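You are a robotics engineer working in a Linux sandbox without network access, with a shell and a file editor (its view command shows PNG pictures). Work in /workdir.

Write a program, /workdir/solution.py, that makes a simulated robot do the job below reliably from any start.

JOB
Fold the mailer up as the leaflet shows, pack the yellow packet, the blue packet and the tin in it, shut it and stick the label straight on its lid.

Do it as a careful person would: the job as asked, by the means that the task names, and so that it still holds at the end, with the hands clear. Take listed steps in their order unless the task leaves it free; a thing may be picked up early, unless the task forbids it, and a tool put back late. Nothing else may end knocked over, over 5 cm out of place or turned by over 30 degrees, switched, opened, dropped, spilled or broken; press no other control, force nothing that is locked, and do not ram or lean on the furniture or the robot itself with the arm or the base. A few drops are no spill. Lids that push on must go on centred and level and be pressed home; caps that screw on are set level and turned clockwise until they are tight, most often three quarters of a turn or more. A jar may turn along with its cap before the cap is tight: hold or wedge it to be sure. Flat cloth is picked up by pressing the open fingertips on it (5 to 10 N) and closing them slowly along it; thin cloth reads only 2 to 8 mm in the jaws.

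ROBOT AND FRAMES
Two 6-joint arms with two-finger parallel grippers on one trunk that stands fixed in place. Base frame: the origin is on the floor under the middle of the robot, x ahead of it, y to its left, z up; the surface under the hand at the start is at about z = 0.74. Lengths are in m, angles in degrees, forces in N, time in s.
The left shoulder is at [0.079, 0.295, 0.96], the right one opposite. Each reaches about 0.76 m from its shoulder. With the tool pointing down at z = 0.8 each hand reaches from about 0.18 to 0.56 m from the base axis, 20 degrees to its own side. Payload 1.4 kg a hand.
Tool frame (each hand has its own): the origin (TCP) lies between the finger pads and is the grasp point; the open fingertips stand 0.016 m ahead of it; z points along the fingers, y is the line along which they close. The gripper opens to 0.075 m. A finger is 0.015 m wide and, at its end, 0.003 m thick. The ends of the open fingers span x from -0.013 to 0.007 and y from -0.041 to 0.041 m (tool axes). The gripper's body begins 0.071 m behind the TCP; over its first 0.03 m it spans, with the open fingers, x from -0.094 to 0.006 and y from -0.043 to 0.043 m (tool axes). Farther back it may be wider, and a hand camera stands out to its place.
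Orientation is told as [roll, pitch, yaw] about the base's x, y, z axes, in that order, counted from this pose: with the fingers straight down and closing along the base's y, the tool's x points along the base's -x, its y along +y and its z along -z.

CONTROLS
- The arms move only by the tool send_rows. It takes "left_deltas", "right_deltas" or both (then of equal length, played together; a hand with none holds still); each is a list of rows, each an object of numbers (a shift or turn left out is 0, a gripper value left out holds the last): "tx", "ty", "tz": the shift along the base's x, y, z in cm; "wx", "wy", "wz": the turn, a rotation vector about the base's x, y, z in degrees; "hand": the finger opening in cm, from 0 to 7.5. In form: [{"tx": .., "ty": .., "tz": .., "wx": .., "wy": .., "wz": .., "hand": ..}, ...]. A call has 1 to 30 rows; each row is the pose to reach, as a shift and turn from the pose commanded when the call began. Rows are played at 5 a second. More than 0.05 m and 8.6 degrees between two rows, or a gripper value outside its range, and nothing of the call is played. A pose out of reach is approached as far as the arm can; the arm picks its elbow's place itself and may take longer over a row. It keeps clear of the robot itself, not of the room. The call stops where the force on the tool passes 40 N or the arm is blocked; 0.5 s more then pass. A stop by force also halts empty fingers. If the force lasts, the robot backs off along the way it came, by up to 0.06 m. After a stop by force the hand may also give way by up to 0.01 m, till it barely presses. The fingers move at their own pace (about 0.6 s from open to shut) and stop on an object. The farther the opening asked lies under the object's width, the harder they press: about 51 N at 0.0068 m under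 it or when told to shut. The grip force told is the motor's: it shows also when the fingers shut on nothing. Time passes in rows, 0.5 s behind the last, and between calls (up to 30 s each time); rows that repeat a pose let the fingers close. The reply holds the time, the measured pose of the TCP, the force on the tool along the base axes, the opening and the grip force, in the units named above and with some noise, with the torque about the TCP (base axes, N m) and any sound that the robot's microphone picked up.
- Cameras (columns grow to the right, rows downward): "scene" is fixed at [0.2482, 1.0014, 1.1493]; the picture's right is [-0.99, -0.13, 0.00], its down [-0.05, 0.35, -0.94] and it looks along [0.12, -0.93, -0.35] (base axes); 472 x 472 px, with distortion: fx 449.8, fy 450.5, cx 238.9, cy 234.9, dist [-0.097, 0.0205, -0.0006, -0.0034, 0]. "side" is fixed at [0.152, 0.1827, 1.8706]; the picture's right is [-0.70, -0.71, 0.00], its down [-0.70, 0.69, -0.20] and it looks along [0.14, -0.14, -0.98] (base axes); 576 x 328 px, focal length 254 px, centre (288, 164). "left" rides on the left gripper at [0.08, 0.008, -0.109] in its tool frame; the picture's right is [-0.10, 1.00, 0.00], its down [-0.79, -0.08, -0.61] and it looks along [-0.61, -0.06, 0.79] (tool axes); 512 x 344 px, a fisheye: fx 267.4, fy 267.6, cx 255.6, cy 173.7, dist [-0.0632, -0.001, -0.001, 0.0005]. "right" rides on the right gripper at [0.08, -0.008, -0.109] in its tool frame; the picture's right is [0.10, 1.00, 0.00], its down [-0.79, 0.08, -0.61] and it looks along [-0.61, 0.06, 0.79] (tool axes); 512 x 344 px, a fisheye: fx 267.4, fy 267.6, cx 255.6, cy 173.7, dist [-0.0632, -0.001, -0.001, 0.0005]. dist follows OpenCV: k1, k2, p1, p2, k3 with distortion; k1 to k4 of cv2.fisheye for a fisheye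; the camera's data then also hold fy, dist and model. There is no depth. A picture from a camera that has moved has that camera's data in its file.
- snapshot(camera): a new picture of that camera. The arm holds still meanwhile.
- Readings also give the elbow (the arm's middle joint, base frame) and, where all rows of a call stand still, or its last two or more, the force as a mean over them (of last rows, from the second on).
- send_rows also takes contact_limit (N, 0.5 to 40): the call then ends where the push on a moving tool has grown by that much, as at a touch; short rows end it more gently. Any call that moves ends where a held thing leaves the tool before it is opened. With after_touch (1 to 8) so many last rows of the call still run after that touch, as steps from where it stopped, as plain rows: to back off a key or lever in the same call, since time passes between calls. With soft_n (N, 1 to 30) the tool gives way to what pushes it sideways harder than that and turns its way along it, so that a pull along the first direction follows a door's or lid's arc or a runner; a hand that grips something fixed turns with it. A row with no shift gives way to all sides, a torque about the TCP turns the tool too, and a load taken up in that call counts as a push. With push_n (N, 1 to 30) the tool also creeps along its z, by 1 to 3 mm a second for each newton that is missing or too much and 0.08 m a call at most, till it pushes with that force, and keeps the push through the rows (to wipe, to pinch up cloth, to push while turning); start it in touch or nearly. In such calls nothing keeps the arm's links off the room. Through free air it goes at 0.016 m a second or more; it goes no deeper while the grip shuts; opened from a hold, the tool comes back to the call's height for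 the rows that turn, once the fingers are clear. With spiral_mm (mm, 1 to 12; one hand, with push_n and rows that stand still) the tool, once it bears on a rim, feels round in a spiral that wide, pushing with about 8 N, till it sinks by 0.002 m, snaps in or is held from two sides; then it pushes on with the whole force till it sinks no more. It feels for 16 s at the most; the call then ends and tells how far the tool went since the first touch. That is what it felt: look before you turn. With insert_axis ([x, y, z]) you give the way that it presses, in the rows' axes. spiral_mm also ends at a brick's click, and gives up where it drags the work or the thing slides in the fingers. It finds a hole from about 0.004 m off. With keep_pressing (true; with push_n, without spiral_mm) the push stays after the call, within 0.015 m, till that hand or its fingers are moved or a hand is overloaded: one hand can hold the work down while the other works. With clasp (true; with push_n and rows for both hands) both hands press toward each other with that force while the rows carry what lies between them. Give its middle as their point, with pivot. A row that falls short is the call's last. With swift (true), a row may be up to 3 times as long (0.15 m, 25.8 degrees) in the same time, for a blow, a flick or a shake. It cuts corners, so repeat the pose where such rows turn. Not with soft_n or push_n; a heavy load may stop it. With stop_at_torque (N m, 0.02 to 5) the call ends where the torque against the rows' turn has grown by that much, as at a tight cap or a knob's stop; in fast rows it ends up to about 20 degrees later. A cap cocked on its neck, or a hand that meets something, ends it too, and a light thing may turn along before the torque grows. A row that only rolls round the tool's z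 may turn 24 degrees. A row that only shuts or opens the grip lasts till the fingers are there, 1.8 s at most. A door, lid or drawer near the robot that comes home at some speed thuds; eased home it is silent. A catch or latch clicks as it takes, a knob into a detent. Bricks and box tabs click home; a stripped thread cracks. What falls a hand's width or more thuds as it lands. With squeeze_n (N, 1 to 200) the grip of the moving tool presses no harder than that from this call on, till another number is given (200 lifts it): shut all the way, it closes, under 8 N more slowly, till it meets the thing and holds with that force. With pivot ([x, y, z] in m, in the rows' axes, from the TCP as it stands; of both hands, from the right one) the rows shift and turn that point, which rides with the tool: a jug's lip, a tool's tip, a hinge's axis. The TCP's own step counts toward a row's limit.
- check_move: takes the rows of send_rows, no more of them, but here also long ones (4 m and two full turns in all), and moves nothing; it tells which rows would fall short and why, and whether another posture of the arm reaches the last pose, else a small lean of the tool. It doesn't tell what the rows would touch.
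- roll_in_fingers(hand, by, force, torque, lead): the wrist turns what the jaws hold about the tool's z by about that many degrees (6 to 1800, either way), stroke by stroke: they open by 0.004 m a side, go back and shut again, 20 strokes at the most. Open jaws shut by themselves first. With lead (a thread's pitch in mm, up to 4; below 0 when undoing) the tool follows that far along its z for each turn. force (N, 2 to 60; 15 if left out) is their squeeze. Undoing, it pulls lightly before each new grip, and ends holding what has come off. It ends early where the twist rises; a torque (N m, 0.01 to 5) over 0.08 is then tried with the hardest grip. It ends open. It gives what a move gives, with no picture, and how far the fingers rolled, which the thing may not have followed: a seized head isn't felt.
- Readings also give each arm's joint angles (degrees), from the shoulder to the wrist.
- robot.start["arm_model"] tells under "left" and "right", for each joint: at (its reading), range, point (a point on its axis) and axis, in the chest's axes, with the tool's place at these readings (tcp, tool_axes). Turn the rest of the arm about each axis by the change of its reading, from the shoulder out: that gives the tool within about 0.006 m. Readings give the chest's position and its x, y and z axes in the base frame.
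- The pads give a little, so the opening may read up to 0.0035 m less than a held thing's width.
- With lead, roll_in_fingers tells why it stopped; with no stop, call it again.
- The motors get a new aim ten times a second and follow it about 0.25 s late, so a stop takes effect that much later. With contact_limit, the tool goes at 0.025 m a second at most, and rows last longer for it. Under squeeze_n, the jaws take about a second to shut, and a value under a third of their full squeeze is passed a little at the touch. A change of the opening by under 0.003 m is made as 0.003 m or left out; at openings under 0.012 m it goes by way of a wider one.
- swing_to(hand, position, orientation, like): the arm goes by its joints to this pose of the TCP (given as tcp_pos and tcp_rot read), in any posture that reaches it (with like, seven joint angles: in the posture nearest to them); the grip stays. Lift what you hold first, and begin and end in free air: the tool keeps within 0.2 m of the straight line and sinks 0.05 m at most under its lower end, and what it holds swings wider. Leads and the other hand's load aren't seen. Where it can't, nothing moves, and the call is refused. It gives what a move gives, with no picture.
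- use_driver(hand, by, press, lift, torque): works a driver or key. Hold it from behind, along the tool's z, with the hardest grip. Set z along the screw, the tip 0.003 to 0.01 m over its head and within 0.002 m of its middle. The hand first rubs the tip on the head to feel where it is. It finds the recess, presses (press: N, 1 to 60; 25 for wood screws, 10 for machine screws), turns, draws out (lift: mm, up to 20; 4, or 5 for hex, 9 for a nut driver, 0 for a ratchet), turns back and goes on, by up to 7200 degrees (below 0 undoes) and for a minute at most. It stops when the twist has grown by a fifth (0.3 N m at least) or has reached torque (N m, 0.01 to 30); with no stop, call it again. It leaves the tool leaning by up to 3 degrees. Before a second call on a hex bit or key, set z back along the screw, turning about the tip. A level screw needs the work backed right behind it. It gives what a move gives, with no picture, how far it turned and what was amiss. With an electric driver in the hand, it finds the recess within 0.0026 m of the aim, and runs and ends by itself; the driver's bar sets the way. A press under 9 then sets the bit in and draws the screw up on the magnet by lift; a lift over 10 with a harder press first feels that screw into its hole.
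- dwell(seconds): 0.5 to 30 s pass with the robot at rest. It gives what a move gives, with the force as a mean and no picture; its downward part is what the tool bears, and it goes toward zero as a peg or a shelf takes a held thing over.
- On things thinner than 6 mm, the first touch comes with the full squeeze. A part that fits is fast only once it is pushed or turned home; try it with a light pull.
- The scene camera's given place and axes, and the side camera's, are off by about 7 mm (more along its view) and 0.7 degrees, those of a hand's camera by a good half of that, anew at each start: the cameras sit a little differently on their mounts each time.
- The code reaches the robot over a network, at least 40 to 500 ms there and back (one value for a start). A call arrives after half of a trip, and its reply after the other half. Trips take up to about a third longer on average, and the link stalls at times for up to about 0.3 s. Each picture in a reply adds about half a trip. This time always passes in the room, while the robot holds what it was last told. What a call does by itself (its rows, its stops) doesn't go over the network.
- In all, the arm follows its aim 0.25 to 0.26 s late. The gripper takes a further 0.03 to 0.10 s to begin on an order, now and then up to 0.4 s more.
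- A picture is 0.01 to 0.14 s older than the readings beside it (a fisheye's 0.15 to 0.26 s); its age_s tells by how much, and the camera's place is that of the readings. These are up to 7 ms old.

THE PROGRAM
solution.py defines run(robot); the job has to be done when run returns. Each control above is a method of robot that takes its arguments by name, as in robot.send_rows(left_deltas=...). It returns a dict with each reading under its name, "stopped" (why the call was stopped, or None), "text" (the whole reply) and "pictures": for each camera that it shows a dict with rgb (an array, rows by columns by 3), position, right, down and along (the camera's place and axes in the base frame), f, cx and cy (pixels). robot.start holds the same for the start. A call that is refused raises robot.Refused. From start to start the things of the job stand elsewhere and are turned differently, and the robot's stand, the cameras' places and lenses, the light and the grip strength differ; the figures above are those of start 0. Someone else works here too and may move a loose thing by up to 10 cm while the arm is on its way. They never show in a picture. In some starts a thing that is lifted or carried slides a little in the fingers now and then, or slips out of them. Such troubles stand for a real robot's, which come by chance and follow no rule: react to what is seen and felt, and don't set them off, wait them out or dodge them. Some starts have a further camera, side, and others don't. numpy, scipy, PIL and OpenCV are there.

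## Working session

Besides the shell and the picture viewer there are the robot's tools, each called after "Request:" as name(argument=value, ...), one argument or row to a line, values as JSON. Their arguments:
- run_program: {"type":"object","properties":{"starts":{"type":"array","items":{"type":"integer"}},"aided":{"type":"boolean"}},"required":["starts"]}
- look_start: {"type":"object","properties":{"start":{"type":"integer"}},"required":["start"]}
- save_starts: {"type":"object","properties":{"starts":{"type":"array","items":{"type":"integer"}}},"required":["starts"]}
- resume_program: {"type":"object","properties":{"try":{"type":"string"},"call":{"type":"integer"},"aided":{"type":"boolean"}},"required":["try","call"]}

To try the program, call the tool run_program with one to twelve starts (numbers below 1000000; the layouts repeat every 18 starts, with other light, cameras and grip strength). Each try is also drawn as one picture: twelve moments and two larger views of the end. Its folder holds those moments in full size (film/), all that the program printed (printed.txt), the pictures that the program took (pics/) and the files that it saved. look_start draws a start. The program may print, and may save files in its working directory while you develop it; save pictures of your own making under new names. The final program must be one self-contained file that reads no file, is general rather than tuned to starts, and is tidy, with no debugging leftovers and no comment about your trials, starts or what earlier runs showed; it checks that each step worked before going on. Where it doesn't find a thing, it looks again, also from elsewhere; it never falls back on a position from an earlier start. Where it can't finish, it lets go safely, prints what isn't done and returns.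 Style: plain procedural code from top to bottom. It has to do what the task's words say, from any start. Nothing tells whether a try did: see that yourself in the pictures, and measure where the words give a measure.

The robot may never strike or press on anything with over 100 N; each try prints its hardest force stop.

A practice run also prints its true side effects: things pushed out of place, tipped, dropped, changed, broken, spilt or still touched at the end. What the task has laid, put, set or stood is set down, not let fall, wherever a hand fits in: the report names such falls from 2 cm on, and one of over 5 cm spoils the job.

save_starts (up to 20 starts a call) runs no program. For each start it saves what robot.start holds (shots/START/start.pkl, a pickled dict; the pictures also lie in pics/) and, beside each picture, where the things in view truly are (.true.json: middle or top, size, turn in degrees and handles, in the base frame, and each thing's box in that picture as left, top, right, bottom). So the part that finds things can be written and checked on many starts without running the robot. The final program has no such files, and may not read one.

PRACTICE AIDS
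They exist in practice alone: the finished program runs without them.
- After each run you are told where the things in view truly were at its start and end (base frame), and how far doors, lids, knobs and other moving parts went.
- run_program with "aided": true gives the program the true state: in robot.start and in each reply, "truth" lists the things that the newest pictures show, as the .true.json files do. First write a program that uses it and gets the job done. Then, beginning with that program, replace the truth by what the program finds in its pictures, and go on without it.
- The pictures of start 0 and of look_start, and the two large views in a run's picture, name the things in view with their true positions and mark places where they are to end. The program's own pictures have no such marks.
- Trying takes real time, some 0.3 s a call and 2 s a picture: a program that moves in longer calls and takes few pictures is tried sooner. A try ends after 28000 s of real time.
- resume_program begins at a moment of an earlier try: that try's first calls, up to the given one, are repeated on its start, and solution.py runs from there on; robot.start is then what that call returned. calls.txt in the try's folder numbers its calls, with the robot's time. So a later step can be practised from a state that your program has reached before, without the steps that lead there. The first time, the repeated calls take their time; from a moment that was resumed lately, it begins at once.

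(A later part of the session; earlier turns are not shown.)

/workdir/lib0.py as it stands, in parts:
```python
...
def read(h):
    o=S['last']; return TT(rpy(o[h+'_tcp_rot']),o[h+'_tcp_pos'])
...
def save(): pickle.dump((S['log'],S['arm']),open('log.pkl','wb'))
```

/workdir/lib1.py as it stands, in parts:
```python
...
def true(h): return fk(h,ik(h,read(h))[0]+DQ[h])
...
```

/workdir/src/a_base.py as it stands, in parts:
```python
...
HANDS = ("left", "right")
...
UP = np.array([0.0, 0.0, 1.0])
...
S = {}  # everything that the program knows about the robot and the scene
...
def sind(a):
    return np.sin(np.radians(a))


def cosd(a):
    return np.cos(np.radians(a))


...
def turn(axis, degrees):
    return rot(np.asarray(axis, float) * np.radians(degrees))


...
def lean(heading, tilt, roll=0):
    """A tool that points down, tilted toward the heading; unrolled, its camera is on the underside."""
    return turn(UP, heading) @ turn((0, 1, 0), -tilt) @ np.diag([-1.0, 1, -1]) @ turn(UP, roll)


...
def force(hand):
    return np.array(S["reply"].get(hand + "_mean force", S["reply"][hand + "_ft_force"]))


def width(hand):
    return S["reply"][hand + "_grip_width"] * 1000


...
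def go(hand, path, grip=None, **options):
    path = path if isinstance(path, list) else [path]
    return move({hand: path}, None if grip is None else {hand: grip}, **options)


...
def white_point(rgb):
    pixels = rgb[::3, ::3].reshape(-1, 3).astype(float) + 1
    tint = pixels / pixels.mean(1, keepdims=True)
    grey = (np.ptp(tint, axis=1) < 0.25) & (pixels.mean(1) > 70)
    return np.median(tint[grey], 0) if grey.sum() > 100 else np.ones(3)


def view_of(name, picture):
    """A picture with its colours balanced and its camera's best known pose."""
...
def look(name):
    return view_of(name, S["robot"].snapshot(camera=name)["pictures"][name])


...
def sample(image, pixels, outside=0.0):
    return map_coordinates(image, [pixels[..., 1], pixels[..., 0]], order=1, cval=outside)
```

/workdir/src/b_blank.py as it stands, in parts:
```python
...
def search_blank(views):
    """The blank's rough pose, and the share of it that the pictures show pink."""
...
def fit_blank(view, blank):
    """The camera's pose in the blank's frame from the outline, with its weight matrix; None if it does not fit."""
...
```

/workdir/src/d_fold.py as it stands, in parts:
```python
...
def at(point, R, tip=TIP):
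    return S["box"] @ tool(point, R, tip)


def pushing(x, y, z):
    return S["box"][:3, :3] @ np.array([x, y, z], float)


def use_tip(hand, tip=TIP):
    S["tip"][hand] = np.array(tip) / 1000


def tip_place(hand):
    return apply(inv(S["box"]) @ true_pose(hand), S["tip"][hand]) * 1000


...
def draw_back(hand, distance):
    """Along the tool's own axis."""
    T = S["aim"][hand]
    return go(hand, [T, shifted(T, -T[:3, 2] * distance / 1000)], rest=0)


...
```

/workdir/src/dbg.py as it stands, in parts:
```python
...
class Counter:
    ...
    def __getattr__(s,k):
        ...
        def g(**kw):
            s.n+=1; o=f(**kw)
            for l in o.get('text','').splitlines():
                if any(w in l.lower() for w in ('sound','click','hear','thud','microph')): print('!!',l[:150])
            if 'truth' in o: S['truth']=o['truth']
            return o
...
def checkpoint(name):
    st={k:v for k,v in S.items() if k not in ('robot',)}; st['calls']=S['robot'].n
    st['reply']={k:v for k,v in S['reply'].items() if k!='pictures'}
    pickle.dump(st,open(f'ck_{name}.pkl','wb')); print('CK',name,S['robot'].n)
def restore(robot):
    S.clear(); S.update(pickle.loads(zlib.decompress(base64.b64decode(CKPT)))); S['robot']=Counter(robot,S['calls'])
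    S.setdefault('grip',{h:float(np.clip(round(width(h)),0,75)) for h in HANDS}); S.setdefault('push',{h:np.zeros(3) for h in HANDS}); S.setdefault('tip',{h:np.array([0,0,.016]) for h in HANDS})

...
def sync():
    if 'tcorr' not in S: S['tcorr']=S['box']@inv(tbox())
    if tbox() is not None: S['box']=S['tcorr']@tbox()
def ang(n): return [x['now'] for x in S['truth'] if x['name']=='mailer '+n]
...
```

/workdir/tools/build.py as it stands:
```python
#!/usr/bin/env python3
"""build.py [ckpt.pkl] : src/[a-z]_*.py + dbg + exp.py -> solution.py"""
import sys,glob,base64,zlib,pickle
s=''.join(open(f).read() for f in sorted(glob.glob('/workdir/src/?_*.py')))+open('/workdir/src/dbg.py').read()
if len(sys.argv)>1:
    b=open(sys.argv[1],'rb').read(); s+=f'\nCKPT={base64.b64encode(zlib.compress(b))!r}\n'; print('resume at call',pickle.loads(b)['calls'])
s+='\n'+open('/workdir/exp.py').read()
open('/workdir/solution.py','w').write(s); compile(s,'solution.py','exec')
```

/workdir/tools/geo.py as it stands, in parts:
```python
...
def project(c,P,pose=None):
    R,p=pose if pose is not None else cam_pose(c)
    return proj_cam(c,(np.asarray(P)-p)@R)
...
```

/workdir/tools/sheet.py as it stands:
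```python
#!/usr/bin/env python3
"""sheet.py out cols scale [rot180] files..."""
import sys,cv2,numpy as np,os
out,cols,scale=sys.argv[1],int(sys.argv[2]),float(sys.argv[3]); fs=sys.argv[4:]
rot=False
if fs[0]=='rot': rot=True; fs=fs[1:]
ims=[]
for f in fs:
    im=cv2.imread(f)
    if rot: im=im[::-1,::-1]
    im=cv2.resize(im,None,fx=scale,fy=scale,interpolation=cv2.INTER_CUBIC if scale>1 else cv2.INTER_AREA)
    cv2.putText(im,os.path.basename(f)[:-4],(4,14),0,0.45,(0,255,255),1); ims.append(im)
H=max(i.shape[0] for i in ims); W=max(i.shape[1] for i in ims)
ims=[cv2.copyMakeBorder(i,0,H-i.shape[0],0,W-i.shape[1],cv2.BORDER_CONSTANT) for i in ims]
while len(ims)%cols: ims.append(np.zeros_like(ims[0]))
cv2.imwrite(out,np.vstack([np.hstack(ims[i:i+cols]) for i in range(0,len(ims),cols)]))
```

Request:
resume_program(
  try="042_start5",
  call=133,
  aided=true,
)

```text
start 5: the program ran to its end; ended at 379 s after 12 calls; force stops 0; side effects: refill lid is still touched; refill flap is still touched; refill left dust is still touched; refill right roll is still touched; picture: runs/043_start5/film.png
truly, at the start (base frame, m): mailer middle [0.397, -0.002, 0.741], turned 6.0 degrees; packet middle [0.563, 0.312, 0.748], turned 127.0 degrees; mailer inside top [0.397, 0.002, 0.743], turned 6.0 degrees; packet middle [0.331, 0.41, 0.748], turned 55.0 degrees; tin middle [0.487, 0.504, 0.748], turned 121.0 degrees; label middle [0.266, -0.317, 0.815], turned -97.0 degrees; label feeder middle [0.304, -0.322, 0.777], turned -97.0 degrees; mailer tuck flap middle [0.369, 0.261, 0.741], turned to -0.0 degrees (shut 90.0, open 0.0); mailer left lid wing middle [0.272, 0.164, 0.741], turned to 0.0 degrees (shut 90.0, open 0.0); mailer lid middle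 [0.378, 0.176, 0.741], turned to -0.0 degrees (shut 90.0, open 0.0); mailer left back ear middle [0.277, 0.074, 0.741], turned to 0.0 degrees (shut 90.0, open 0.0); mailer back wall middle [0.388, 0.088, 0.741], turned to -0.0 degrees (shut 90.0, open 0.0); mailer right lid wing middle [0.484, 0.187, 0.741], turned to 0.0 degrees (shut 90.0, open 0.0); mailer right back ear middle [0.499, 0.098, 0.741], turned to 0.0 degrees (shut 90.0, open 0.0); mailer left outer wall middle [0.27, -0.016, 0.741], turned to -0.0 degrees (shut 90.0, open 0.0); mailer left front ear middle [0.296, -0.103, 0.741], turned to -0.0 degrees (shut 90.0, open 0.0)
truly, at the end (base frame, m): mailer middle [0.415, 0.169, 0.741], turned -80.0 degrees; packet middle [0.563, 0.312, 0.748], turned 127.0 degrees; mailer inside top [0.419, 0.17, 0.743], turned -80.0 degrees; packet middle [0.32, 0.433, 0.748], turned 40.0 degrees; tin middle [0.487, 0.504, 0.748], turned 121.0 degrees; label middle [0.266, -0.317, 0.815], turned -97.0 degrees; mailer right outer wall middle [0.431, 0.079, 0.778], turned to 89.9 degrees (shut 90.0, open 0.0); mailer right inner wall middle [0.43, 0.087, 0.781], turned to 108.7 degrees (shut 90.0, open 0.0); mailer right back ear middle [0.459, 0.088, 0.776], turned to 89.5 degrees (shut 90.0, open 0.0); mailer right front ear middle [0.396, 0.077, 0.779], turned to 89.5 degrees (shut 90.0, open 0.0); mailer right wall top middle [0.43, 0.083, 0.816], turned to 69.4 degrees (shut 90.0, open 0.0); mailer left lid wing middle [0.449, 0.283, 0.866], turned to -0.3 degrees (shut 90.0, open 0.0); mailer tuck flap middle [0.464, 0.177, 0.952], turned to 0.8 degrees (shut 90.0, open 0.0); mailer lid middle [0.467, 0.178, 0.867], turned to 1.0 degrees (shut 90.0, open 0.0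); mailer back wall middle [0.468, 0.178, 0.778], turned to 90.4 degrees (shut 90.0, open 0.0); mailer front wall middle [0.358, 0.159, 0.777], turned to 82.6 degrees (shut 90.0, open 0.0)
truly, parts that move: mailer tuck flap turns from 90 (shut) to 0 (open) degrees: -0 at the start, -0 to 0.9 on the way, 0.8 at the end; mailer left lid wing turns from 90 (shut) to 0 (open) degrees: 0 at the start, -0.3 to 0 on the way, -0.3 at the end; mailer lid turns from 90 (shut) to 0 (open) degrees: -0 at the start, -0 to 5.2 on the way, 1 at the end; mailer left back ear turns from 90 (shut) to 0 (open) degrees: 0 at the start, -0.9 to 0 on the way, -0.8 at the end; mailer back wall turns from 90 (shut) to 0 (open) degrees: -0 at the start, -0 to 90.5 on the way, 90.4 at the end; mailer right lid wing turns from 90 (shut) to 0 (open) degrees: 0 at the start, 0 to 0 on the way, 0 at the end; mailer right back ear turns from 90 (shut) to 0 (open) degrees: 0 at the start, 0 to 90 on the way, 89.5 at the end; mailer left outer wall turns from 90 (shut) to 0 (open) degrees: -0 at the start, -0 to -0 on the way, -0 at the end
#DBG stop left stopped in row 3 (right hand): the held thing left the tool; the commanded pose is now the measured one []
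#DBG stop right stopped in row 3 (right hand): the held thing left the tool; the commanded pose is now the measured one []
9 r t354 88,-23,37 e 0,0,0 F 1,-2,-0 w12.8 rfe=90 riw=110 row=90 rwt=69 rbe=90 lid=4 fw=83 |410 168 742 -80 t0
down r t356 87,-21,34 e -0,1,4 F -1,1,2 w8.8 rfe=90 riw=110 row=90 rwt=70 rbe=90 lid=4 fw=83 |410 168 742 -80 t0
25 r t358 87,-22,32 e -0,0,2 F -2,1,0 w25.1 rfe=89 row=89 riw=101 rwt=68 rbe=89 lid=4 fw=83 |411 168 742 -81 t0
tilted r t361 83,17,27 e -4,-1,-3 F -3,2,-1 w25.0 riw=98 row=89 rbe=89 rfe=89 rwt=67 bw=90 fw=83 |415 168 742 -80 t0
11 r t367 87,17,27 e -0,-1,-3 F -1,0,-0 w11.3 row=90 riw=109 rbe=90 rfe=90 rwt=69 bw=90 |415 169 742 -80 t0
down r t369 87,17,25 e -1,-1,5 F 2,-2,3 w11.3 row=90 riw=109 rbe=90 rfe=90 rwt=69 bw=90 |415 169 742 -80 t0
press 6 r t371 88,-40,80 e 1,-1,1 F 2,-3,8 w11.3 row=90 riw=109 rbe=90 rfe=90 rwt=69 bw=90 fw=83 |415 169 742 -80 t0
press 12 r t372 88,-41,79 e 0,-2,0 F 1,-1,13 w11.3 row=90 riw=109 rbe=90 rfe=90 rwt=69 bw=90 fw=83 |415 169 742 -80 t0
press 20 r t374 88,-42,77 e 1,-3,-2 F 0,-1,20 w11.2 row=90 riw=109 rbe=90 rfe=90 rwt=70 bw=90 fw=83 |415 169 742 -80 t0
off r t377 88,-39,82 e 0,0,3 F 2,-2,1 w11.3 row=90 riw=109 rbe=90 rfe=90 rwt=69 bw=90 fw=83 |415 169 742 -80 t0
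CK palm 144
open r t379 87,-39,82 e -1,0,3 F 1,-1,1 w30.3 row=90 riw=109 rbe=90 rfe=90 rwt=69 bw=90 fw=83 |415 169 741 -80 t0
```

```bash
cd /workdir && tail -14 runs/043_start5/calls.txt | cut -c1-200; cat > exp.py <<'E'
def run(robot):
    restore(robot); robot=S['robot']; sync(); sg=1; hand='right'
    T=S['aim'][hand]
    def sh2(t):
        print(t,'w%.1f'%width(hand),[round(ang('right '+n)[0],1) if ang('right '+n) else None for n in('outer wall','wall top','inner wall')],force(hand).round(), [k for k in S['reply'] if not k.startswith(('left_','right_'))][:12] if t=='a' else '')
    go(hand,(T,pushing(0,0,-5))); sh2('a')
    go(hand,(T,pushing(0,0,-5)),7.5,squeeze_n=15,rest=6); sh2('b')
    go(hand,(T,pushing(0,0,-15)),rest=4); sh2('c')
    go(hand,(T,pushing(0,0,-15)),0,squeeze_n=200,rest=6); sh2('d')
    go(hand,(T,pushing(0,0,-15)),14,rest=6); sh2('e')
    go(hand,T); go(hand,T,40); sh2('f')
    draw_back(hand,25); go(hand,S['aim'][hand]); sh2('g'); checkpoint('off')
    look('right'); look('left')
E
python3 tools/build.py runs/043_start5/ck_palm.pkl
```

```text
132 347.3 s send_rows
133 349.1 s send_rows
134 350.8 s send_rows
135 353.6 s send_rows
136 356.3 s send_rows
137 358.5 s send_rows
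138 360.6 s send_rows
139 366.9 s send_rows
140 369.1 s send_rows
141 370.8 s send_rows
142 372.5 s send_rows
143 374.4 s send_rows
144 377.2 s send_rows
145 379.0 s send_rows
resume at call 144
```

Request:
resume_program(
  try="043_start5",
  call=144,
  aided=true,
)

```text
start 5: the program ran to its end; ended at 397 s after 11 calls; force stops 0; side effects: refill lid is still touched; refill flap is still touched; refill left dust is still touched; picture: runs/044_start5/film.png
truly, at the start (base frame, m): mailer middle [0.397, -0.002, 0.741], turned 6.0 degrees; packet middle [0.563, 0.312, 0.748], turned 127.0 degrees; mailer inside top [0.397, 0.002, 0.743], turned 6.0 degrees; packet middle [0.331, 0.41, 0.748], turned 55.0 degrees; tin middle [0.487, 0.504, 0.748], turned 121.0 degrees; label middle [0.266, -0.317, 0.815], turned -97.0 degrees; label feeder middle [0.304, -0.322, 0.777], turned -97.0 degrees; mailer tuck flap middle [0.369, 0.261, 0.741], turned to -0.0 degrees (shut 90.0, open 0.0); mailer left lid wing middle [0.272, 0.164, 0.741], turned to 0.0 degrees (shut 90.0, open 0.0); mailer lid middle [0.378, 0.176, 0.741], turned to -0.0 degrees (shut 90.0, open 0.0); mailer left back ear middle [0.277, 0.074, 0.741], turned to 0.0 degrees (shut 90.0, open 0.0); mailer back wall middle [0.388, 0.088, 0.741], turned to -0.0 degrees (shut 90.0, open 0.0); mailer right lid wing middle [0.484, 0.187, 0.741], turned to 0.0 degrees (shut 90.0, open 0.0); mailer right back ear middle [0.499, 0.098, 0.741], turned to 0.0 degrees (shut 90.0, open 0.0); mailer left outer wall middle [0.27, -0.016, 0.741], turned to -0.0 degrees (shut 90.0, open 0.0); mailer left front ear middle [0.296, -0.103, 0.741], turned to -0.0 degrees (shut 90.0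, open 0.0)
truly, at the end (base frame, m): mailer middle [0.416, 0.169, 0.741], turned -80.0 degrees; packet middle [0.563, 0.312, 0.748], turned 127.0 degrees; mailer inside top [0.42, 0.17, 0.743], turned -80.0 degrees; packet middle [0.32, 0.433, 0.748], turned 40.0 degrees; tin middle [0.487, 0.504, 0.748], turned 121.0 degrees; label middle [0.266, -0.317, 0.815], turned -97.0 degrees; mailer right outer wall middle [0.431, 0.079, 0.778], turned to 89.9 degrees (shut 90.0, open 0.0); mailer right inner wall middle [0.43, 0.087, 0.781], turned to 109.0 degrees (shut 90.0, open 0.0); mailer right front ear middle [0.396, 0.077, 0.779], turned to 89.5 degrees (shut 90.0, open 0.0); mailer right wall top middle [0.431, 0.083, 0.816], turned to 69.4 degrees (shut 90.0, open 0.0); mailer right back ear middle [0.46, 0.088, 0.776], turned to 89.5 degrees (shut 90.0, open 0.0); mailer left lid wing middle [0.449, 0.283, 0.866], turned to -0.3 degrees (shut 90.0, open 0.0); mailer tuck flap middle [0.464, 0.177, 0.952], turned to 0.8 degrees (shut 90.0, open 0.0); mailer lid middle [0.467, 0.178, 0.867], turned to 0.9 degrees (shut 90.0, open 0.0); mailer right lid wing middle [0.485, 0.073, 0.866], turned to 0.0 degrees (shut 90.0, open 0.0); mailer front wall middle [0.358, 0.159, 0.777], turned to 82.6 degrees (shut 90.0, open 0.0)
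truly, parts that move: mailer tuck flap turns from 90 (shut) to 0 (open) degrees: -0 at the start, -0 to 0.9 on the way, 0.8 at the end; mailer left lid wing turns from 90 (shut) to 0 (open) degrees: 0 at the start, -0.4 to 0 on the way, -0.3 at the end; mailer lid turns from 90 (shut) to 0 (open) degrees: -0 at the start, -0 to 4.5 on the way, 0.9 at the end; mailer left back ear turns from 90 (shut) to 0 (open) degrees: 0 at the start, 0 to 0 on the way, 0 at the end; mailer back wall turns from 90 (shut) to 0 (open) degrees: -0 at the start, -0 to 90.6 on the way, 90.5 at the end; mailer right lid wing turns from 90 (shut) to 0 (open) degrees: 0 at the start, 0 to 0 on the way, 0 at the end; mailer right back ear turns from 90 (shut) to 0 (open) degrees: 0 at the start, 0 to 89.8 on the way, 89.5 at the end; mailer left outer wall turns from 90 (shut) to 0 (open) degrees: -0 at the start, -0 to -0 on the way, -0 at the end
a w11.3 [89.9, 69.4, 108.8] [-1. -1.  7.] ['stopped', 'text', 'clock', "right joints allow a turn about the tool's z of", 'chest position', 'chest axes', 'truth', 'pictures']
b w9.0 [90.3, 69.3, 110.7] [-2. -2.  7.] 
c w9.0 [90.1, 71.2, 108.9] [-0.  1. 16.] 
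d w8.4 [90.3, 71.2, 108.9] [-1. -1. 15.] 
e w14.6 [90.1, 69.4, 109.1] [-1. -1. 17.] 
f w40.5 [89.9, 69.4, 109.1] [-0.  0.  1.] 
g w40.5 [89.9, 69.4, 109.0] [ 1.  1. -1.] 
CK off 153
```

```bash
cd /workdir && python3 - <<'E'
s=open('src/dbg.py').read()
s=s.replace("""                if any(w in l.lower() for w in ('sound','click','hear','thud','microph')): print('!!',l[:150])""","""                if l and not l.startswith(('left_','right_','clock','chest','truth','right joints','left joints','picture','scene','left:','right:')): print('!!',l[:170])""")
open('src/dbg.py','w').write(s)
E
cat > exp.py <<'E'
def run(robot):
    restore(robot); robot=S['robot']; sync(); sg=1; hand='right'
    def facing(tilt, back=0):
        return turn((1, 0, 0), back) @ lean(90 + 90 * sg, tilt, 90 * sg)
    def sh2(t):
        print(t,'t%.1f w%.1f'%(S['reply']['clock'],width(hand)),[round(ang('right '+n)[0],1) if ang('right '+n) else None for n in('outer wall','wall top','inner wall')],force(hand).round())
    go('left',(S['aim']['left'],-4*UP))
    R=facing(0,20)
    go(hand,at((87.5,-22,36),R),9); sh2('9')
    go(hand,at((87.5,-22,36),R),0,rest=10); sh2('0')
    go(hand,at((87.5,-22,36),R),30); sh2('30')
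    go(hand,[at((87.5,-22,14),R)],step=.005); sh2('low')
    for w in (16,12,0):
        go(hand,S['aim'][hand],w,rest=5); sh2('w%d'%w)
        go(hand,S['aim'][hand],30); sh2('30')
E
python3 tools/build.py runs/042_start5/ck_side.pkl
```

```text
resume at call 133
```

Request:
resume_program(
  try="042_start5",
  call=133,
  aided=true,
)

```text
start 5: the program ran to its end; ended at 373 s after 11 calls; force stops 0; side effects: refill lid is still touched; refill flap is still touched; refill left dust is still touched; refill right inner is still touched; picture: runs/045_start5/film.png
truly, at the start (base frame, m): mailer middle [0.397, -0.002, 0.741], turned 6.0 degrees; packet middle [0.563, 0.312, 0.748], turned 127.0 degrees; mailer inside top [0.397, 0.002, 0.743], turned 6.0 degrees; packet middle [0.331, 0.41, 0.748], turned 55.0 degrees; tin middle [0.487, 0.504, 0.748], turned 121.0 degrees; label middle [0.266, -0.317, 0.815], turned -97.0 degrees; label feeder middle [0.304, -0.322, 0.777], turned -97.0 degrees; mailer tuck flap middle [0.369, 0.261, 0.741], turned to -0.0 degrees (shut 90.0, open 0.0); mailer left lid wing middle [0.272, 0.164, 0.741], turned to 0.0 degrees (shut 90.0, open 0.0); mailer lid middle [0.378, 0.176, 0.741], turned to -0.0 degrees (shut 90.0, open 0.0); mailer left back ear middle [0.277, 0.074, 0.741], turned to 0.0 degrees (shut 90.0, open 0.0); mailer back wall middle [0.388, 0.088, 0.741], turned to -0.0 degrees (shut 90.0, open 0.0); mailer right lid wing middle [0.484, 0.187, 0.741], turned to 0.0 degrees (shut 90.0, open 0.0); mailer right back ear middle [0.499, 0.098, 0.741], turned to 0.0 degrees (shut 90.0, open 0.0); mailer left outer wall middle [0.27, -0.016, 0.741], turned to -0.0 degrees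 (shut 90.0, open 0.0); mailer left front ear middle [0.296, -0.103, 0.741], turned to -0.0 degrees (shut 90.0, open 0.0)
truly, at the end (base frame, m): mailer middle [0.41, 0.168, 0.742], turned -80.0 degrees; packet middle [0.563, 0.312, 0.748], turned 127.0 degrees; mailer inside top [0.414, 0.169, 0.743], turned -80.0 degrees; packet middle [0.32, 0.433, 0.748], turned 40.0 degrees; tin middle [0.487, 0.504, 0.748], turned 121.0 degrees; label middle [0.266, -0.317, 0.815], turned -97.0 degrees; mailer right front ear middle [0.391, 0.076, 0.779], turned to 89.4 degrees (shut 90.0, open 0.0); mailer right outer wall middle [0.425, 0.078, 0.778], turned to 89.4 degrees (shut 90.0, open 0.0); mailer right inner wall middle [0.423, 0.09, 0.781], turned to 101.1 degrees (shut 90.0, open 0.0); mailer right wall top middle [0.425, 0.081, 0.816], turned to 70.6 degrees (shut 90.0, open 0.0); mailer right back ear middle [0.456, 0.087, 0.778], turned to 89.4 degrees (shut 90.0, open 0.0); mailer left lid wing middle [0.448, 0.283, 0.866], turned to -0.2 degrees (shut 90.0, open 0.0); mailer tuck flap middle [0.464, 0.177, 0.952], turned to 0.8 degrees (shut 90.0, open 0.0); mailer lid middle [0.466, 0.178, 0.867], turned to 4.5 degrees (shut 90.0, open 0.0); mailer front wall middle [0.352, 0.158, 0.777], turned to 82.7 degrees (shut 90.0, open 0.0); mailer back wall middle [0.465, 0.178, 0.778], turned to 86.9 degrees (shut 90.0, open 0.0)
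truly, parts that move: mailer tuck flap turns from 90 (shut) to 0 (open) degrees: -0 at the start, -0 to 0.9 on the way, 0.8 at the end; mailer left lid wing turns from 90 (shut) to 0 (open) degrees: 0 at the start, -0.2 to 0 on the way, -0.2 at the end; mailer lid turns from 90 (shut) to 0 (open) degrees: -0 at the start, -0 to 4.7 on the way, 4.5 at the end; mailer left back ear turns from 90 (shut) to 0 (open) degrees: 0 at the start, 0 to 0 on the way, 0 at the end; mailer back wall turns from 90 (shut) to 0 (open) degrees: -0 at the start, -0 to 87 on the way, 86.9 at the end; mailer right lid wing turns from 90 (shut) to 0 (open) degrees: 0 at the start, 0 to 0 on the way, 0 at the end; mailer right back ear turns from 90 (shut) to 0 (open) degrees: 0 at the start, 0 to 89.6 on the way, 89.4 at the end; mailer left outer wall turns from 90 (shut) to 0 (open) degrees: -0 at the start, -0 to -0 on the way, -0 at the end
!! stopped in row 3 (right hand): the held thing left the tool; the commanded pose is now the measured one
#DBG stop left stopped in row 3 (right hand): the held thing left the tool; the commanded pose is now the measured one []
#DBG stop right stopped in row 3 (right hand): the held thing left the tool; the commanded pose is now the measured one []
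9 t353.2 w8.8 [90.0, 69.7, 110.4] [-2. -2.  0.]
0 t356.4 w8.5 [90.1, 70.3, 109.8] [-2. -2.  0.]
30 t358.1 w30.5 [89.9, 69.4, 109.4] [-1. -1. -0.]
low t360.4 w30.5 [89.9, 69.3, 109.3] [0. 0. 0.]
w16 t362.7 w15.5 [89.9, 69.3, 109.2] [0. 0. 0.]
30 t364.4 w30.5 [89.9, 69.3, 109.2] [-1. -1.  0.]
w12 t366.7 w12.5 [89.8, 69.3, 108.6] [-1. -1.  0.]
30 t368.4 w29.6 [89.4, 68.5, 102.2] [0. 1. 0.]
w0 t370.8 w8.4 [90.0, 69.6, 110.5] [0. 0. 0.]
30 t372.6 w30.4 [89.4, 70.6, 101.1] [1. 1. 1.]
```

```bash
cd /workdir && ls runs/044_start5/pics && python3 tools/sheet.py tmp/a.png 2 1.6 runs/044_start5/pics/*right.png runs/044_start5/pics/*left.png
```

```text
200_right.json
200_right.png
201_left.json
201_left.png
```

View /workdir/tmp/a.png

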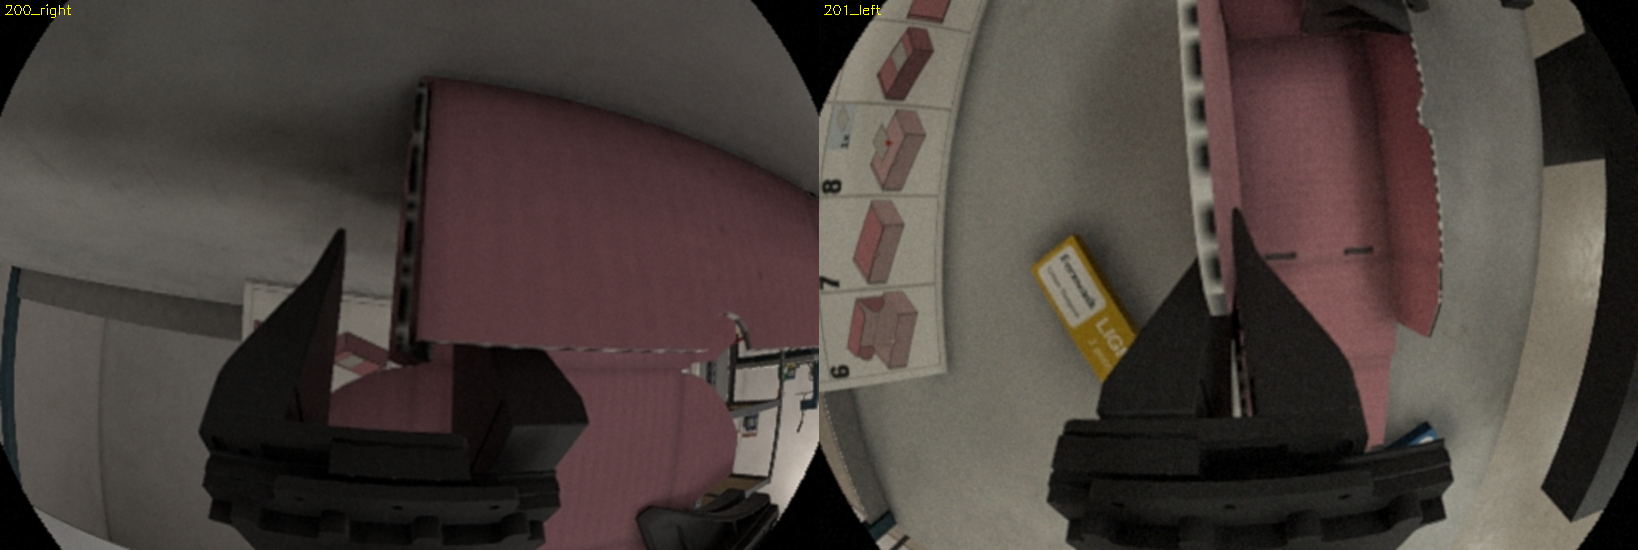

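```bash
cd /workdir && python3 - <<'E'
from PIL import Image
import numpy as np,json,glob,sys
im=Image.open('runs/044_start5/pics/201_left.png').crop((265,135,365,185)).resize((1000,500),Image.BICUBIC)
a=np.array(im).astype(float); a=np.clip((a/200)**0.7*255,0,255).astype(np.uint8); Image.fromarray(a).save('tmp/a.png')
from collections import defaultdict
D=defaultdict(list)
for f in glob.glob('shots/*/pics/*.true.json'):
    t=json.load(open(f)); t=t if isinstance(t,list) else t['things']
    m=[x for x in t if x['name']=='mailer']
    if not m: continue
    c=np.array(m[0]['centre']); y=np.radians(m[0]['yaw']); R=np.array([[np.cos(y),np.sin(y),0],[-np.sin(y),np.cos(y),0],[0,0,1]])
    for x in t:
        if 'pivot' in x:
            n=x['name'].replace('left ','').replace('right ','')
            for k in ('pivot','centre'):
                v=R@(np.array(x[k])-c)*1000; v[0]=abs(v[0]); D[n,k].append(v)
            for h in x.get('handles',[]): v=R@(np.array(h)-c)*1000; v[0]=abs(v[0]); D[n,'handle'].append(v)
for k,v in sorted(D.items()): print(k,len(v),np.mean(v,0).round(2),(np.std(v,0)/len(v)**.5).round(2))
E
```

```text
('mailer back ear', 'centre') 92 [111.37  89.     0.  ] [0.05 0.07 0.  ]
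('mailer back ear', 'handle') 92 [129.46  85.23   0.  ] [0.06 0.07 0.  ]
('mailer back ear', 'pivot') 92 [87.24 91.21  0.  ] [0.06 0.06 0.  ]
('mailer back wall', 'centre') 52 [ 0.57 90.66  0.  ] [0.05 0.05 0.  ]
('mailer back wall', 'pivot') 52 [ 0.42 53.94  0.  ] [0.04 0.06 0.  ]
('mailer front ear', 'centre') 88 [111.4 -89.2   0. ] [0.04 0.08 0.  ]
('mailer front ear', 'handle') 88 [129.4  -85.12   0.  ] [0.05 0.06 0.  ]
('mailer front ear', 'pivot') 88 [ 87.41 -91.18   0.  ] [0.04 0.06 0.  ]
('mailer front wall', 'centre') 44 [  0.34 -89.87   0.  ] [0.03 0.04 0.  ]
('mailer front wall', 'pivot') 44 [  0.34 -53.92   0.  ] [0.03 0.02 0.  ]
('mailer inner wall', 'centre') 68 [206.37   0.23   0.  ] [0.04 0.12 0.  ]
('mailer inner wall', 'handle') 68 [2.3486e+02 2.0000e-01 0.0000e+00] [0.06 0.14 0.  ]
('mailer inner wall', 'pivot') 68 [170.51   0.19   0.  ] [0.05 0.1  0.  ]
('mailer lid', 'centre') 32 [  0.7  179.41   0.  ] [0.08 0.05 0.  ]
('mailer lid', 'pivot') 32 [  0.58 127.02   0.  ] [0.07 0.07 0.  ]
('mailer lid wing', 'centre') 56 [106.35 178.92   0.  ] [0.13 0.09 0.  ]
('mailer lid wing', 'handle') 56 [135.29 188.34   0.  ] [0.13 0.12 0.  ]
('mailer lid wing', 'pivot') 56 [ 79.25 177.84   0.  ] [0.13 0.08 0.  ]
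('mailer outer wall', 'centre') 104 [1.2748e+02 2.0000e-02 0.0000e+00] [0.04 0.06 0.  ]
('mailer outer wall', 'pivot') 104 [90.81  0.1   0.  ] [0.04 0.05 0.  ]
('mailer tuck flap', 'centre') 28 [  1.1  264.77   0.  ] [0.11 0.08 0.  ]
('mailer tuck flap', 'handle') 28 [  1.23 289.83   0.  ] [0.14 0.09 0.  ]
('mailer tuck flap', 'pivot') 28 [  1.15 231.59   0.  ] [0.15 0.08 0.  ]
('mailer wall top', 'centre') 84 [1.6743e+02 2.0000e-02 0.0000e+00] [0.05 0.09 0.  ]
('mailer wall top', 'pivot') 84 [ 1.6389e+02 -1.0000e-02  0.0000e+00] [0.04 0.09 0.  ]
```

View /workdir/tmp/a.png

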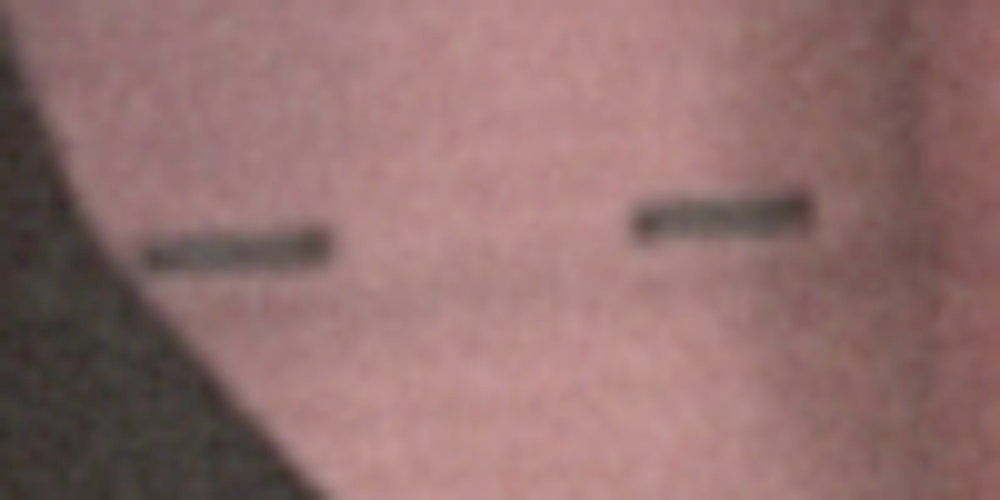

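```bash
cd /workdir
cat > exp.py <<'E'
def run(robot):
    restore(robot); robot=S['robot']; sync(); sg=1; hand='right'
    def facing(tilt, back=0):
        return turn((1, 0, 0), back) @ lean(90 + 90 * sg, tilt, 90 * sg)
    def sh2(t):
        print(t,'t%.1f w%.1f'%(S['reply']['clock'],width(hand)),[round(ang('right '+n)[0],1) if ang('right '+n) else None for n in('outer wall','wall top','inner wall')],force(hand).round(),tip_place(hand).round())
    R=facing(0,40); use_tip(hand)
    go(hand,at((87.5,17,28),R),step=.005); sh2('in')
    go(hand,S['aim'][hand],0,squeeze_n=4,rest=10); sh2('squeezed')
    go(hand,at((87.5,17,23),R),step=.002); sh2('touch')
    use_tip(hand,(6,0,-66)); T=S['aim'][hand]
    for f in (8,16,26):
        go(hand,(T,pushing(0,0,-f)),rest=4); sh2('press %d'%f)
    for x in (2,-2,0):
        go(hand,(T,pushing(x,0,-26)),rest=2); sh2('wiggle %d'%x)
    go(hand,T); sh2('off'); checkpoint('palm')
    go(hand,T,30); sh2('open')
E
python3 tools/build.py runs/044_start5/ck_off.pkl
```

```text
resume at call 153
```

Request:
resume_program(
  try="044_start5",
  call=153,
  aided=true,
)

```text
start 5: the program ran to its end; ended at 425 s after 11 calls; force stops 0; side effects: refill lid is still touched; refill flap is still touched; refill left dust is still touched; refill right roll is still touched; picture: runs/046_start5/film.png
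truly, at the start (base frame, m): mailer middle [0.397, -0.002, 0.741], turned 6.0 degrees; packet middle [0.563, 0.312, 0.748], turned 127.0 degrees; mailer inside top [0.397, 0.002, 0.743], turned 6.0 degrees; packet middle [0.331, 0.41, 0.748], turned 55.0 degrees; tin middle [0.487, 0.504, 0.748], turned 121.0 degrees; label middle [0.266, -0.317, 0.815], turned -97.0 degrees; label feeder middle [0.304, -0.322, 0.777], turned -97.0 degrees; mailer tuck flap middle [0.369, 0.261, 0.741], turned to -0.0 degrees (shut 90.0, open 0.0); mailer left lid wing middle [0.272, 0.164, 0.741], turned to 0.0 degrees (shut 90.0, open 0.0); mailer lid middle [0.378, 0.176, 0.741], turned to -0.0 degrees (shut 90.0, open 0.0); mailer left back ear middle [0.277, 0.074, 0.741], turned to 0.0 degrees (shut 90.0, open 0.0); mailer back wall middle [0.388, 0.088, 0.741], turned to -0.0 degrees (shut 90.0, open 0.0); mailer right lid wing middle [0.484, 0.187, 0.741], turned to 0.0 degrees (shut 90.0, open 0.0); mailer right back ear middle [0.499, 0.098, 0.741], turned to 0.0 degrees (shut 90.0, open 0.0); mailer left outer wall middle [0.27, -0.016, 0.741], turned to -0.0 degrees (shut 90.0, open 0.0); mailer left front ear middle [0.296, -0.103, 0.741], turned to -0.0 degrees (shut 90.0, open 0.0)
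truly, at the end (base frame, m): mailer middle [0.417, 0.17, 0.742], turned -80.0 degrees; packet middle [0.563, 0.312, 0.748], turned 127.0 degrees; mailer inside top [0.42, 0.17, 0.743], turned -80.0 degrees; packet middle [0.32, 0.433, 0.748], turned 40.0 degrees; tin middle [0.487, 0.504, 0.748], turned 121.0 degrees; label middle [0.266, -0.317, 0.815], turned -97.0 degrees; mailer right outer wall middle [0.432, 0.08, 0.778], turned to 89.9 degrees (shut 90.0, open 0.0); mailer right inner wall middle [0.431, 0.087, 0.781], turned to 109.5 degrees (shut 90.0, open 0.0); mailer right back ear middle [0.461, 0.088, 0.776], turned to 89.5 degrees (shut 90.0, open 0.0); mailer right front ear middle [0.397, 0.077, 0.779], turned to 89.5 degrees (shut 90.0, open 0.0); mailer right wall top middle [0.432, 0.083, 0.816], turned to 69.3 degrees (shut 90.0, open 0.0); mailer left lid wing middle [0.449, 0.284, 0.866], turned to -0.3 degrees (shut 90.0, open 0.0); mailer tuck flap middle [0.465, 0.178, 0.952], turned to 0.8 degrees (shut 90.0, open 0.0); mailer lid middle [0.468, 0.179, 0.867], turned to 1.0 degrees (shut 90.0, open 0.0); mailer back wall middle [0.469, 0.179, 0.778], turned to 90.5 degrees (shut 90.0, open 0.0); mailer right lid wing middle [0.486, 0.074, 0.866], turned to -0.3 degrees (shut 90.0, open 0.0)
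truly, parts that move: mailer tuck flap turns from 90 (shut) to 0 (open) degrees: -0 at the start, -0 to 0.8 on the way, 0.8 at the end; mailer left lid wing turns from 90 (shut) to 0 (open) degrees: 0 at the start, -0.4 to 0 on the way, -0.3 at the end; mailer lid turns from 90 (shut) to 0 (open) degrees: -0 at the start, -0 to 1.1 on the way, 1 at the end; mailer left back ear turns from 90 (shut) to 0 (open) degrees: 0 at the start, 0 to 0 on the way, 0 at the end; mailer back wall turns from 90 (shut) to 0 (open) degrees: -0 at the start, -0 to 90.6 on the way, 90.5 at the end; mailer right lid wing turns from 90 (shut) to 0 (open) degrees: 0 at the start, -0.3 to 0 on the way, -0.3 at the end; mailer right back ear turns from 90 (shut) to 0 (open) degrees: 0 at the start, 0 to 89.9 on the way, 89.5 at the end; mailer left outer wall turns from 90 (shut) to 0 (open) degrees: -0 at the start, -0 to -0 on the way, -0 at the end
in t398.5 w40.5 [89.9, 69.4, 109.0] [-1. -2.  0.] [89. 19. 30.]
squeezed t404.0 w8.7 [90.0, 69.8, 110.2] [-1. -1.  0.] [88. 21. 30.]
touch t405.9 w8.6 [90.0, 69.8, 110.3] [-1. -0.  5.] [88. 21. 29.]
press 8 t408.2 w8.6 [90.0, 69.8, 110.2] [-1. -1. 10.] [ 88. -38.  86.]
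press 16 t410.5 w8.6 [90.1, 70.0, 110.1] [-3. -2. 16.] [ 88. -39.  83.]
press 26 t412.9 w8.7 [90.3, 70.5, 109.6] [-3. -1. 25.] [ 89. -42.  78.]
!! stops so far: 1
!! stopped in row 3 (right hand): the arm was blocked; the commanded pose is now the measured one
#DBG stop left stopped in row 3 (right hand): the arm was blocked; the commanded pose is now the measured one []
#DBG stop right stopped in row 3 (right hand): the arm was blocked; the commanded pose is now the measured one []
wiggle 2 t415.0 w8.7 [90.3, 70.8, 109.3] [-4. -0. 24.] [ 87. -38.  86.]
!! stops so far: 1
wiggle -2 t418.1 w8.7 [90.3, 71.2, 108.9] [-6. -5. 26.] [ 88. -43.  74.]
!! stops so far: 1
wiggle 0 t419.6 w8.8 [90.3, 71.5, 108.6] [-5. -3. 26.] [ 89. -42.  74.]
!! stops so far: 1
off t422.7 w8.7 [90.3, 71.3, 108.8] [-1. -1.  4.] [ 87. -36.  86.]
CK palm 163
!! stops so far: 1
open t424.5 w29.7 [89.9, 69.3, 109.5] [-0.  0.  1.] [ 88. -41.  82.]
```

```bash
cd /workdir && cat tools/geo.py | head -30; ls runs/025_start5/pics | head -50; cat > tmp/slot.py <<'E'
import sys,glob,json; sys.path.insert(0,'/workdir/tools')
from design import *
from PIL import Image
S.update(white={},mount={h:np.zeros(6) for h in HANDS})
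acc=[]
for run in ('025_start5','006_start15','017_start3'):
  for f in sorted(glob.glob(f'/workdir/runs/{run}/pics/*_left.png')+glob.glob(f'/workdir/runs/{run}/pics/*_right.png'))[:22]:
    d=json.load(open(f[:-4]+'.json')); d['rgb']=np.array(Image.open(f).convert('RGB')); name=f[:-4].split('_')[-1]
    S['white'][name]=white_point(d['rgb'])
    try: v=view_of(name,d)
    except Exception as e: print(e); continue
    g,share=search_blank([v]); fit=fit_blank(v,g)
    if fit is None: continue
    T=fit[0]
    for sx in (1,-1):
        c=np.array([sx*.084,0,.003]); ray=T[:3,3]-c; dist=np.linalg.norm(ray); ang=np.degrees(np.arctan2(ray[0]*sx,ray[2]))
        X=np.arange(76,94.1,.25); Y=np.r_[np.arange(22,35,1.),-np.arange(22,35,1.)]
        P=np.stack(np.meshgrid(sx*X,Y,[3.0],indexing='ij'),-1)[:,:,0]/1000
        px=project(v,P,T); p=sample(v['pink'],px,np.nan).mean(1); l=sample(v['light'],px,np.nan).mean(1)
        r=v['rgb'][...,0].astype(float); r=sample(r,px,np.nan).mean(1); r=r/np.median(r[:8])
        if dist<.3 and np.isfinite(r).all() and r.min()<.8 and abs(r[-20:-12].mean()-1)<.15: acc.append((ang,dist,r))
X=np.arange(76,94.1,.25)
for ang,dist,r in sorted(acc,key=lambda a:a[0]):
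    w=np.clip(1-r[:52],0,None); w=w*(w>.05); print('ang %.0f d %.2f centre %.2f eqwidth %.2f min %.2f'%(ang,dist,(w*X[:52]).sum()/w.sum(),w.sum()*.25/w.max(),r.min()))
E
python3 tmp/slot.py
```

```text
import numpy as np, cv2, json, pickle, glob
from scipy.spatial.transform import Rotation as Rot
def load_pic(path):
    c=json.load(open(path[:-4]+'.json')); c={k:(np.array(v) if isinstance(v,list) else v) for k,v in c.items()}
    c['rgb']=cv2.imread(path)[:,:,::-1].copy(); return c
def cam_pose(c):
    R=np.stack([c['right'],c['down'],c['along']],1); U,_,V=np.linalg.svd(R); return U@V,np.array(c['position'],float)
def proj_cam(c,P):
    x,y,z=P[...,0],P[...,1],P[...,2]; fx=c['f']; fy=c.get('fy',fx); m=c.get('model')
    if m=='fisheye':
        r=np.hypot(x,y)+1e-12; t=np.arctan2(r,z); k=c['dist']; t2=t*t
        s=t*(1+t2*(k[0]+t2*(k[1]+t2*(k[2]+t2*k[3]))))/r; u,v=x*s,y*s
    else:
        z=np.maximum(z,1e-6); u,v=x/z,y/z
        if m=='radial':
            k1,k2,p1,p2,k3=c['dist']; r2=u*u+v*v; s=1+r2*(k1+r2*(k2+r2*k3))
            u,v=u*s+2*p1*u*v+p2*(r2+2*u*u),v*s+p1*(r2+2*v*v)+2*p2*u*v
    return np.stack([fx*u+c['cx'],fy*v+c['cy']],-1)
def project(c,P,pose=None):
    R,p=pose if pose is not None else cam_pose(c)
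    return proj_cam(c,(np.asarray(P)-p)@R)
def Rz(d): return Rot.from_euler('z',d,degrees=True).as_matrix()
def truth(s):
    th={}
    for f in glob.glob(f'/workdir/shots/{s}/pics/*.true.json'):
        for x in json.load(open(f))['things']:
            n=x['name']
            if n=='packet' and n in th and th[n]['centre']!=x['centre']: n='packet2'
            th[n]=x
    return th
000_left.json
000_left.png
000_right.json
000_right.png
000_scene.json
000_scene.png
000_side.json
000_side.png
002_scene.json
002_scene.png
003_left.json
003_left.png
004_right.json
004_right.png
007_left.json
007_left.png
011_left.json
011_left.png
014_left.json
014_left.png
016_left.json
016_left.png
019_left.json
019_left.png
023_left.json
023_left.png
026_left.json
026_left.png
028_left.json
028_left.png
034_right.json
034_right.png
037_right.json
037_right.png
039_right.json
039_right.png
042_right.json
042_right.png
046_right.json
046_right.png
049_right.json
049_right.png
053_right.json
053_right.png
056_right.json
056_right.png
ang -20 d 0.29 centre 84.22 eqwidth 5.27 min 0.57
ang -10 d 0.29 centre 84.09 eqwidth 4.89 min 0.49
ang -5 d 0.29 centre 84.71 eqwidth 5.17 min 0.55
ang -0 d 0.26 centre 84.25 eqwidth 5.06 min 0.51
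ang 6 d 0.27 centre 84.44 eqwidth 5.24 min 0.62
ang 9 d 0.29 centre 84.93 eqwidth 5.42 min 0.60
ang 10 d 0.26 centre 84.54 eqwidth 5.41 min 0.54
ang 15 d 0.30 centre 84.52 eqwidth 5.87 min 0.62
ang 15 d 0.29 centre 84.67 eqwidth 5.85 min 0.63
ang 16 d 0.29 centre 84.09 eqwidth 5.31 min 0.52
ang 19 d 0.29 centre 83.88 eqwidth 4.94 min 0.57
ang 20 d 0.30 centre 84.68 eqwidth 5.54 min 0.64
ang 31 d 0.29 centre 84.29 eqwidth 5.05 min 0.58
```

```bash
cd /workdir && cat > exp.py <<'E'
def run(robot):
    restore(robot); robot=S['robot']; sync(); sg=1; hand='right'
    def facing(tilt, back=0):
        return turn((1, 0, 0), back) @ lean(90 + 90 * sg, tilt, 90 * sg)
    def sh2(t):
        a=[ang('right '+n)[0] if ang('right '+n) else np.nan for n in('outer wall','wall top','inner wall')]; c=np.cumsum(a)
        print(t,'t%.1f w%.1f'%(S['reply']['clock'],width(hand)),a,'X %.2f z %.2f'%(90.8+cosd(c)@[73.08,6.6,73.9],1.5+sind(c)@[73.08,6.6,73.9]),force(hand).round(),tip_place(hand).round())
    go('left',(S['aim']['left'],-5*UP))
    R=facing(0,40); pad=(0,12.5,16); use_tip(hand,pad)
    go(hand,at((80,17,29),R,pad),25,step=.005,squeeze_n=200); sh2('in')
    for f in (1,2):
        go(hand,(at((83,17,29),R,pad),pushing(f,0,0)),step=.002); sh2('push %d'%f)
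    T=at((83,17,22),R,pad)
    go(hand,(T,pushing(2,0,0)),step=.002); sh2('touch')
    for f in (5,10,16,22):
        go(hand,(T,pushing(2,0.3*f,-f)),rest=3); sh2('press %d'%f)
    go(hand,T); sh2('off'); checkpoint('palm')
    go(hand,at((87.5,17,35),R),30); sh2('open')
E
python3 tools/build.py runs/044_start5/ck_off.pkl
```

```text
resume at call 153
```

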